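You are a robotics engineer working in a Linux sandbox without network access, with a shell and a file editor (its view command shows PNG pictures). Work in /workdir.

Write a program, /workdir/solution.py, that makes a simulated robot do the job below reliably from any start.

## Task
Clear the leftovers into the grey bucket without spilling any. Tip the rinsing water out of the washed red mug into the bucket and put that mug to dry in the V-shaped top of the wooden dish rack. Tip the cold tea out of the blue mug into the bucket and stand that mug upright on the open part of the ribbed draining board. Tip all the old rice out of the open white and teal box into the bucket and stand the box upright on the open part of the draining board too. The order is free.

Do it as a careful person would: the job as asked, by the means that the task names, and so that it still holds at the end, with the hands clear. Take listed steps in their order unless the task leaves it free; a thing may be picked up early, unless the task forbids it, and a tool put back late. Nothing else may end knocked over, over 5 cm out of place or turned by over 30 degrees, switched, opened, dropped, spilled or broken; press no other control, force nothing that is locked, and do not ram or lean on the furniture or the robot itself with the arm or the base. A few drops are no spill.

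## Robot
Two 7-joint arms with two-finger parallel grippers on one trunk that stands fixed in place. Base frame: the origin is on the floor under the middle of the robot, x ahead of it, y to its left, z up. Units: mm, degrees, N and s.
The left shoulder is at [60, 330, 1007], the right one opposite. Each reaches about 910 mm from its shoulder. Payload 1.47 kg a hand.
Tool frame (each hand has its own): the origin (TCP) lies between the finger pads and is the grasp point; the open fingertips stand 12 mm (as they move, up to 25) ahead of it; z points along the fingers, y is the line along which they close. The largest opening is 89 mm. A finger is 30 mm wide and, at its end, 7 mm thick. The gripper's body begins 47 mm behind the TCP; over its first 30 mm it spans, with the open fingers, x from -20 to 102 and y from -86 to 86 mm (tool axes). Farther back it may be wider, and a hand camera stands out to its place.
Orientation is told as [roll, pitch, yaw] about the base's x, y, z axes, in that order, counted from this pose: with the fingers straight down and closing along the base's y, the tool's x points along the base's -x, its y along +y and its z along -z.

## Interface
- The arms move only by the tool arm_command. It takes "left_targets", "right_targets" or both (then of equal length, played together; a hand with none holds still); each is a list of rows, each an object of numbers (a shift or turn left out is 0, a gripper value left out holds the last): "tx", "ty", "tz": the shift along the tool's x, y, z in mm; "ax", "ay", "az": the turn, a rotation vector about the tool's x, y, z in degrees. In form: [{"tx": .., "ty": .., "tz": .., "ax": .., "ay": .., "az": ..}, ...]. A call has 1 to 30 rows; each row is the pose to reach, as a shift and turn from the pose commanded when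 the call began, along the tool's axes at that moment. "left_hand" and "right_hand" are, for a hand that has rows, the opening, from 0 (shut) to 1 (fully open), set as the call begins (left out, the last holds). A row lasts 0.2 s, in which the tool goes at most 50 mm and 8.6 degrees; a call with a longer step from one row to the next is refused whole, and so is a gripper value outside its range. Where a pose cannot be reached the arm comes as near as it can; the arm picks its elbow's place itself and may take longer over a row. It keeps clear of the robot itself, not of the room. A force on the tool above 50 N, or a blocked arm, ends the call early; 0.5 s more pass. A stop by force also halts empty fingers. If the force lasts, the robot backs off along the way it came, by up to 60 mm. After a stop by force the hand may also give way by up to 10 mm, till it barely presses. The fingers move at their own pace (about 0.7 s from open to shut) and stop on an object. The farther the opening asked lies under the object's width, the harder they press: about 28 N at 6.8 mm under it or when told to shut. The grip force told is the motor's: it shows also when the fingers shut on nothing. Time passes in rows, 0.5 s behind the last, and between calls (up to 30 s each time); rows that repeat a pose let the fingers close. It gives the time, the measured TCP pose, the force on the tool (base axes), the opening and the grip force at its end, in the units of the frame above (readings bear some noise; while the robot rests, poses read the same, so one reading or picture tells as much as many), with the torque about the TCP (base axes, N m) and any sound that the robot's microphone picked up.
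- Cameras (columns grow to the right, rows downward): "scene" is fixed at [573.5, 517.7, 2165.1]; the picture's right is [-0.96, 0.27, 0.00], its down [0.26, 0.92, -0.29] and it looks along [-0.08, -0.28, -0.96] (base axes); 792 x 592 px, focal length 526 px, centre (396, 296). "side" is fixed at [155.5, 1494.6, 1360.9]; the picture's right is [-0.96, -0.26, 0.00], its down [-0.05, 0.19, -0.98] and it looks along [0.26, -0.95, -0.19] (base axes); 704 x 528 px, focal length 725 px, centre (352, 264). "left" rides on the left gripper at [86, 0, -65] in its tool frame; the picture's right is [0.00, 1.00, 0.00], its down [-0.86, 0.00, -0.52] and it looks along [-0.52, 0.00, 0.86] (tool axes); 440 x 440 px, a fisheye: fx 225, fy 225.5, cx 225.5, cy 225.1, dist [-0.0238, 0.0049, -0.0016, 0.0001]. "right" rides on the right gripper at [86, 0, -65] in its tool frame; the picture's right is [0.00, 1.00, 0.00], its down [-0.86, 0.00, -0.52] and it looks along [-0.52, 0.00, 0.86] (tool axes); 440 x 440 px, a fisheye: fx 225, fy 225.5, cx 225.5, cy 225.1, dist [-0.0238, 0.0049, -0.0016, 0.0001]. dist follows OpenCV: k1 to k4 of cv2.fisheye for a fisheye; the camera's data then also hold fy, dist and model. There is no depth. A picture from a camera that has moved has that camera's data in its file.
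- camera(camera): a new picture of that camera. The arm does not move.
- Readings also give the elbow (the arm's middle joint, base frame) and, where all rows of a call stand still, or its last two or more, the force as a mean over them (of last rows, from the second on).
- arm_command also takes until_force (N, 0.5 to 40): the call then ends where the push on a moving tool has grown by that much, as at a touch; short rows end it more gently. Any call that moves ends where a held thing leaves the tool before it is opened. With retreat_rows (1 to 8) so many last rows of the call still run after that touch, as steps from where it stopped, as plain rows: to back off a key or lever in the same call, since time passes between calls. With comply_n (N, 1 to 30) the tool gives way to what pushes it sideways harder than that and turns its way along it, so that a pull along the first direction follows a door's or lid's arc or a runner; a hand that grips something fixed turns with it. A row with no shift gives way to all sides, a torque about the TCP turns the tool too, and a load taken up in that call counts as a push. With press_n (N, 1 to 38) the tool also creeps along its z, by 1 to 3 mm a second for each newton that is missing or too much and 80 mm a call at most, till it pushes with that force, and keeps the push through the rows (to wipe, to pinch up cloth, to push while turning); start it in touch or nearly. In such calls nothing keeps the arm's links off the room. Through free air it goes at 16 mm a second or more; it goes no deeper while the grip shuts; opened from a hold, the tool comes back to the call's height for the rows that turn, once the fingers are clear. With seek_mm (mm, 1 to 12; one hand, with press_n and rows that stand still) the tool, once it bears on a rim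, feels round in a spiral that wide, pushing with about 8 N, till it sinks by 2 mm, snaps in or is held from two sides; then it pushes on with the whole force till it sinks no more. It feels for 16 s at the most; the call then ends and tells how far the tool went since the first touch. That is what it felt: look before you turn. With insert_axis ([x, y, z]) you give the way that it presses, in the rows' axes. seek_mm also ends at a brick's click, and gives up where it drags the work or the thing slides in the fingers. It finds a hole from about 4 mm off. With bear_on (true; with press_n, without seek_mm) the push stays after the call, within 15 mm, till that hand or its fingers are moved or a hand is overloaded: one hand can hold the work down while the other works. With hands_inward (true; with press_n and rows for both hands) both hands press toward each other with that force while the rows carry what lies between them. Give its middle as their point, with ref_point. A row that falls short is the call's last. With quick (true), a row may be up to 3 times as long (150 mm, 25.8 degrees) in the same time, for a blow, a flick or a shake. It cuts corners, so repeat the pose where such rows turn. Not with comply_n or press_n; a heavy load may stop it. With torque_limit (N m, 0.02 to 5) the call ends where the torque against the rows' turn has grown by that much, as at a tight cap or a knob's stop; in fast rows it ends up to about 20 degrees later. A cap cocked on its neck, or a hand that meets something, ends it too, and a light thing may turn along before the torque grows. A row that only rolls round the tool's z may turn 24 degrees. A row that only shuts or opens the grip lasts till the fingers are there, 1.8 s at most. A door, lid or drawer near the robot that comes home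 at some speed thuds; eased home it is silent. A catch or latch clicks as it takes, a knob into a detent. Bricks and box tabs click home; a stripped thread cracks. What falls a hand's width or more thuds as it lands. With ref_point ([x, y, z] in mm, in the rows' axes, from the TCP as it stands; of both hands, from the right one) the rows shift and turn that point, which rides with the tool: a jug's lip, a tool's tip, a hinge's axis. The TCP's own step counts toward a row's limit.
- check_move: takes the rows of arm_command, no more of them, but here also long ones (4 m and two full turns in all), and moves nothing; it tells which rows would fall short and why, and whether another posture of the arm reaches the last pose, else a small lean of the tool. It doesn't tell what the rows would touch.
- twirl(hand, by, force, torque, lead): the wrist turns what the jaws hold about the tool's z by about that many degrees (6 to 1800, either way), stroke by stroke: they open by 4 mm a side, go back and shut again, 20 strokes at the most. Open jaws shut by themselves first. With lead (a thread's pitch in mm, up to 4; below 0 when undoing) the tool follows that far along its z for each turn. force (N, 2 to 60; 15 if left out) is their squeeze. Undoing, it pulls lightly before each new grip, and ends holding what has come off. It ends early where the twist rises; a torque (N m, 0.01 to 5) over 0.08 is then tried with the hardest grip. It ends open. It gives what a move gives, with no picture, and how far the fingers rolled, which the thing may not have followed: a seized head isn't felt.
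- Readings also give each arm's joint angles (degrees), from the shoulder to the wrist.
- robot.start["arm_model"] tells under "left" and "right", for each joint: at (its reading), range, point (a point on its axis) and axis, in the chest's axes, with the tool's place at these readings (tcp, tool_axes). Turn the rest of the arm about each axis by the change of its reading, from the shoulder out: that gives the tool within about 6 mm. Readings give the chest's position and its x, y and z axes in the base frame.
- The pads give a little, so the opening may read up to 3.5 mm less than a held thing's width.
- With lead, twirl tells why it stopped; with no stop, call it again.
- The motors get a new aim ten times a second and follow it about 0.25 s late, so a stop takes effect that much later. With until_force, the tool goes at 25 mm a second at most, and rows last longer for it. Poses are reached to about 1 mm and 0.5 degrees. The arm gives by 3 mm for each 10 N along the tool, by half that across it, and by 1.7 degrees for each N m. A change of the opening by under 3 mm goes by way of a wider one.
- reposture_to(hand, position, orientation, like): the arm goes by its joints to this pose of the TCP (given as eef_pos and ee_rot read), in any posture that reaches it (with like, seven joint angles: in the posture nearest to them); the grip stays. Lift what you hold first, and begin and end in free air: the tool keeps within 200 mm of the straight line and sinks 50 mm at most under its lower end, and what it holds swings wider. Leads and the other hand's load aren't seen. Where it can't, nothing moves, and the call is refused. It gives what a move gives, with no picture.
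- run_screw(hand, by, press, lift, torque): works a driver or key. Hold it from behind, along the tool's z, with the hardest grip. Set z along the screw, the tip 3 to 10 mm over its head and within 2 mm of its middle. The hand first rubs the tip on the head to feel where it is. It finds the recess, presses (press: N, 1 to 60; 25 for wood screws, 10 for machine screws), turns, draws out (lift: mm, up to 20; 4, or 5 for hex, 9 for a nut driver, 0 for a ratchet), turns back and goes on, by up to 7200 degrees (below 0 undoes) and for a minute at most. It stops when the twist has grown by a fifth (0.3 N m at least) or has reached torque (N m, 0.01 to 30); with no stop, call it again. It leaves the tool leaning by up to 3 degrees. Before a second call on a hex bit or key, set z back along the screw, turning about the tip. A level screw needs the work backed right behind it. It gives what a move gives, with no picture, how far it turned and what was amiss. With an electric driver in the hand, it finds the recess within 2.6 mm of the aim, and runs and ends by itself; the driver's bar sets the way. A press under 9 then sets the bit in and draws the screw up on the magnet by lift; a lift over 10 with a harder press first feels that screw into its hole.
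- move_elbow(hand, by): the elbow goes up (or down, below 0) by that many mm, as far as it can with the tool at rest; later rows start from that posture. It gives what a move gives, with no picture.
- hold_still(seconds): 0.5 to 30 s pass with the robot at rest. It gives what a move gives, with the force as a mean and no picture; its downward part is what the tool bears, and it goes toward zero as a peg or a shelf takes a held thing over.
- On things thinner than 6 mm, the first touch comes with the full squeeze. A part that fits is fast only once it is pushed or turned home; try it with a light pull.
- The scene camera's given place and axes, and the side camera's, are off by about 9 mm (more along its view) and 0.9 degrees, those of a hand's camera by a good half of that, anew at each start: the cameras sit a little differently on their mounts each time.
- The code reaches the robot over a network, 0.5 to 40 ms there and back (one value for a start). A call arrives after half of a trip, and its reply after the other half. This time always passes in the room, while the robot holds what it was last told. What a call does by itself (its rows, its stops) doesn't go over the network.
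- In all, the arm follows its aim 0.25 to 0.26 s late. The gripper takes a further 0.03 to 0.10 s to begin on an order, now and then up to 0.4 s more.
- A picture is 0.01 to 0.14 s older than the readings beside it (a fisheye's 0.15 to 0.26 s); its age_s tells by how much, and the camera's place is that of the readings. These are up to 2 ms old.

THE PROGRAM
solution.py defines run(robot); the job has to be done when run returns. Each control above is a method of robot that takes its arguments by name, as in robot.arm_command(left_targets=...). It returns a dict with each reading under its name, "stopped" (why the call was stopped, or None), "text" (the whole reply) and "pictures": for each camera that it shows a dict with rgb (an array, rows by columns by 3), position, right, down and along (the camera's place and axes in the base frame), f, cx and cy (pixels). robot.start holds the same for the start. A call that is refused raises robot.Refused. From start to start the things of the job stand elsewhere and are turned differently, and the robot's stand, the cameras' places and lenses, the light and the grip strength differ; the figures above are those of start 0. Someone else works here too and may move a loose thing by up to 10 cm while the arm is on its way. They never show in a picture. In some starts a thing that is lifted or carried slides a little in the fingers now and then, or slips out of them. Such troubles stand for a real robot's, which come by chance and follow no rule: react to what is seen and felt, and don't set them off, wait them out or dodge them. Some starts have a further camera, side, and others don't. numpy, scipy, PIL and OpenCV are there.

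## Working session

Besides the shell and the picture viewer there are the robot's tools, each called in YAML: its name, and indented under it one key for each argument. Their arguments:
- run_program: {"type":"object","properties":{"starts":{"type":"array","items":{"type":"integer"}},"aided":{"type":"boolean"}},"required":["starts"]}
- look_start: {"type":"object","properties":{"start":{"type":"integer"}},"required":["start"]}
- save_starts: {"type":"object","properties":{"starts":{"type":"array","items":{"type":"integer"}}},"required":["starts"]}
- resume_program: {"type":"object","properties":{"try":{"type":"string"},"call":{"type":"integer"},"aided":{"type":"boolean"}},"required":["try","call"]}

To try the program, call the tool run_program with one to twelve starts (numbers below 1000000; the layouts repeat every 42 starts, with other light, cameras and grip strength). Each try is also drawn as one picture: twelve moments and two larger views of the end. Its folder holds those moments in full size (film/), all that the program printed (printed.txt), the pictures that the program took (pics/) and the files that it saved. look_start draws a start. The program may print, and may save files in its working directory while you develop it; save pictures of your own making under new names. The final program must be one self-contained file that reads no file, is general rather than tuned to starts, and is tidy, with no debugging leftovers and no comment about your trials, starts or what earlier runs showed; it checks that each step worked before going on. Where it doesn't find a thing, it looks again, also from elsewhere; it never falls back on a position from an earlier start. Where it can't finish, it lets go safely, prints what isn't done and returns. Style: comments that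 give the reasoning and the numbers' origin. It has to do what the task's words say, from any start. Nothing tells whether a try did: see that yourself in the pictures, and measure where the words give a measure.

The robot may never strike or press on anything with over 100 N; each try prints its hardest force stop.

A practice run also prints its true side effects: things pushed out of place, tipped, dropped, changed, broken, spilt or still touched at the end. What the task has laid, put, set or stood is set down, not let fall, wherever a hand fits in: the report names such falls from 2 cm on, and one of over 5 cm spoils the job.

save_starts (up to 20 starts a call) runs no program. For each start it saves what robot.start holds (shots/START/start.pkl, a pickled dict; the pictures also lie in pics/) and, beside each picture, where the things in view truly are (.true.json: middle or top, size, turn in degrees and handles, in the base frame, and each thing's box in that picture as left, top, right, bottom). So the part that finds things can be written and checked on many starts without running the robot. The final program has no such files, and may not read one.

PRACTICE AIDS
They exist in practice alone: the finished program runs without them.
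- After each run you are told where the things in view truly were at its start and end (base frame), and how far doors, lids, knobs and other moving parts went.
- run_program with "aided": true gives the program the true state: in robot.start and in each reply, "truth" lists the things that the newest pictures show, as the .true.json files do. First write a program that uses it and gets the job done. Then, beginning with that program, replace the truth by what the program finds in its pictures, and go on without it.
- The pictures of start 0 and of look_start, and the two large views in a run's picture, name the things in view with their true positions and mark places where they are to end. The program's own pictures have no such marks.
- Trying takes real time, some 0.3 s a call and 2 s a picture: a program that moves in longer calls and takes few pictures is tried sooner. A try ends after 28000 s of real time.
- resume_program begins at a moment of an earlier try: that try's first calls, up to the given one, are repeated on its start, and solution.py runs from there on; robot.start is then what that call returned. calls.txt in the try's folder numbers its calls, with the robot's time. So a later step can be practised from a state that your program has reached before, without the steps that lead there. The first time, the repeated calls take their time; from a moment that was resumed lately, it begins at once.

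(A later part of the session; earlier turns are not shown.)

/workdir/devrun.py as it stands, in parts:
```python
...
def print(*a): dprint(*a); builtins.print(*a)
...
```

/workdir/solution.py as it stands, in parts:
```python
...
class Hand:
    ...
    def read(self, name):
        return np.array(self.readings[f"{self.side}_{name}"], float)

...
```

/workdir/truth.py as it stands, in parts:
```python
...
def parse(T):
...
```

View /workdir/v/a.png

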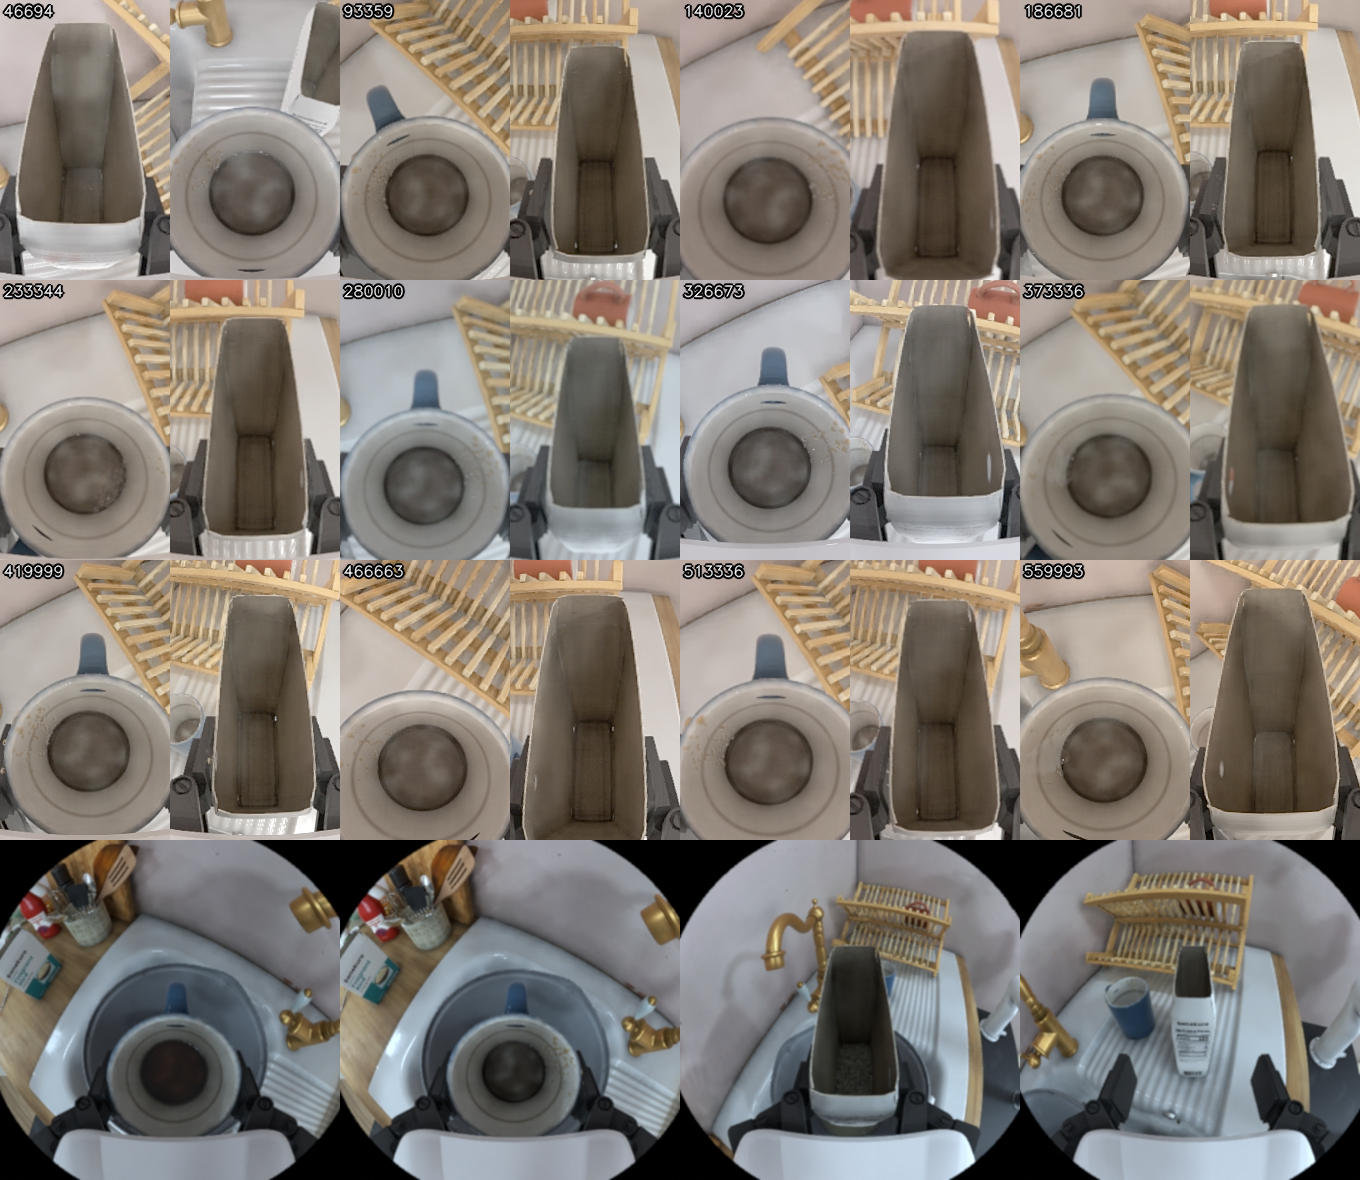

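View /workdir/runs/028_start280010/film.png

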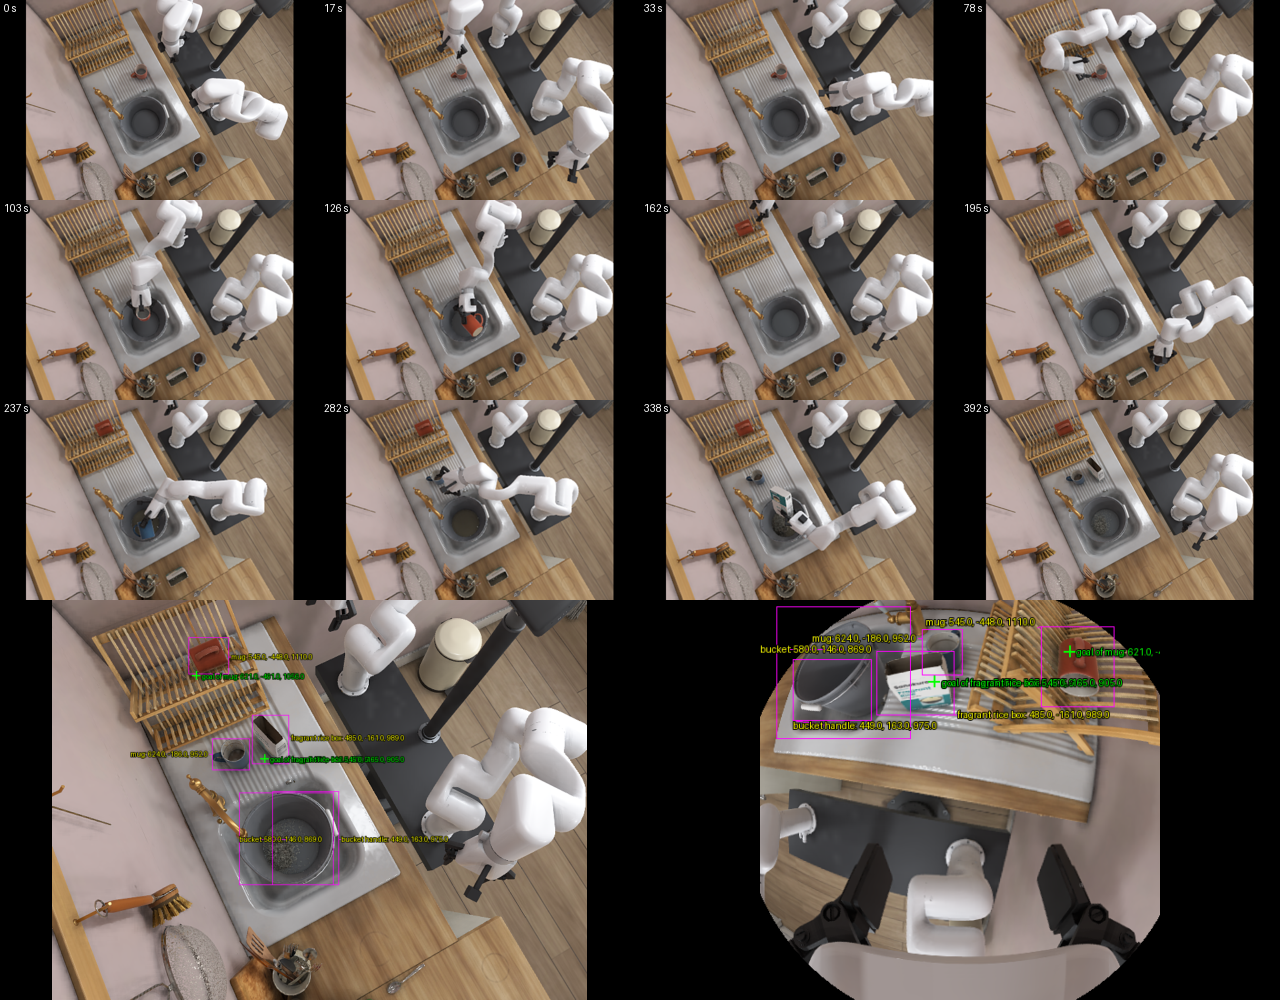

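```bash
cd /workdir && cmp solution.py final_v2.py && echo identical && python3 -c "import ast;ast.parse(open('solution.py').read());print('parses')" && wc -l solution.py && grep -nE "open\(|np\.load|pickle|imread|imwrite|\"truth\"|'truth'" solution.py | head
```

```text
identical
parses
1891 solution.py
```

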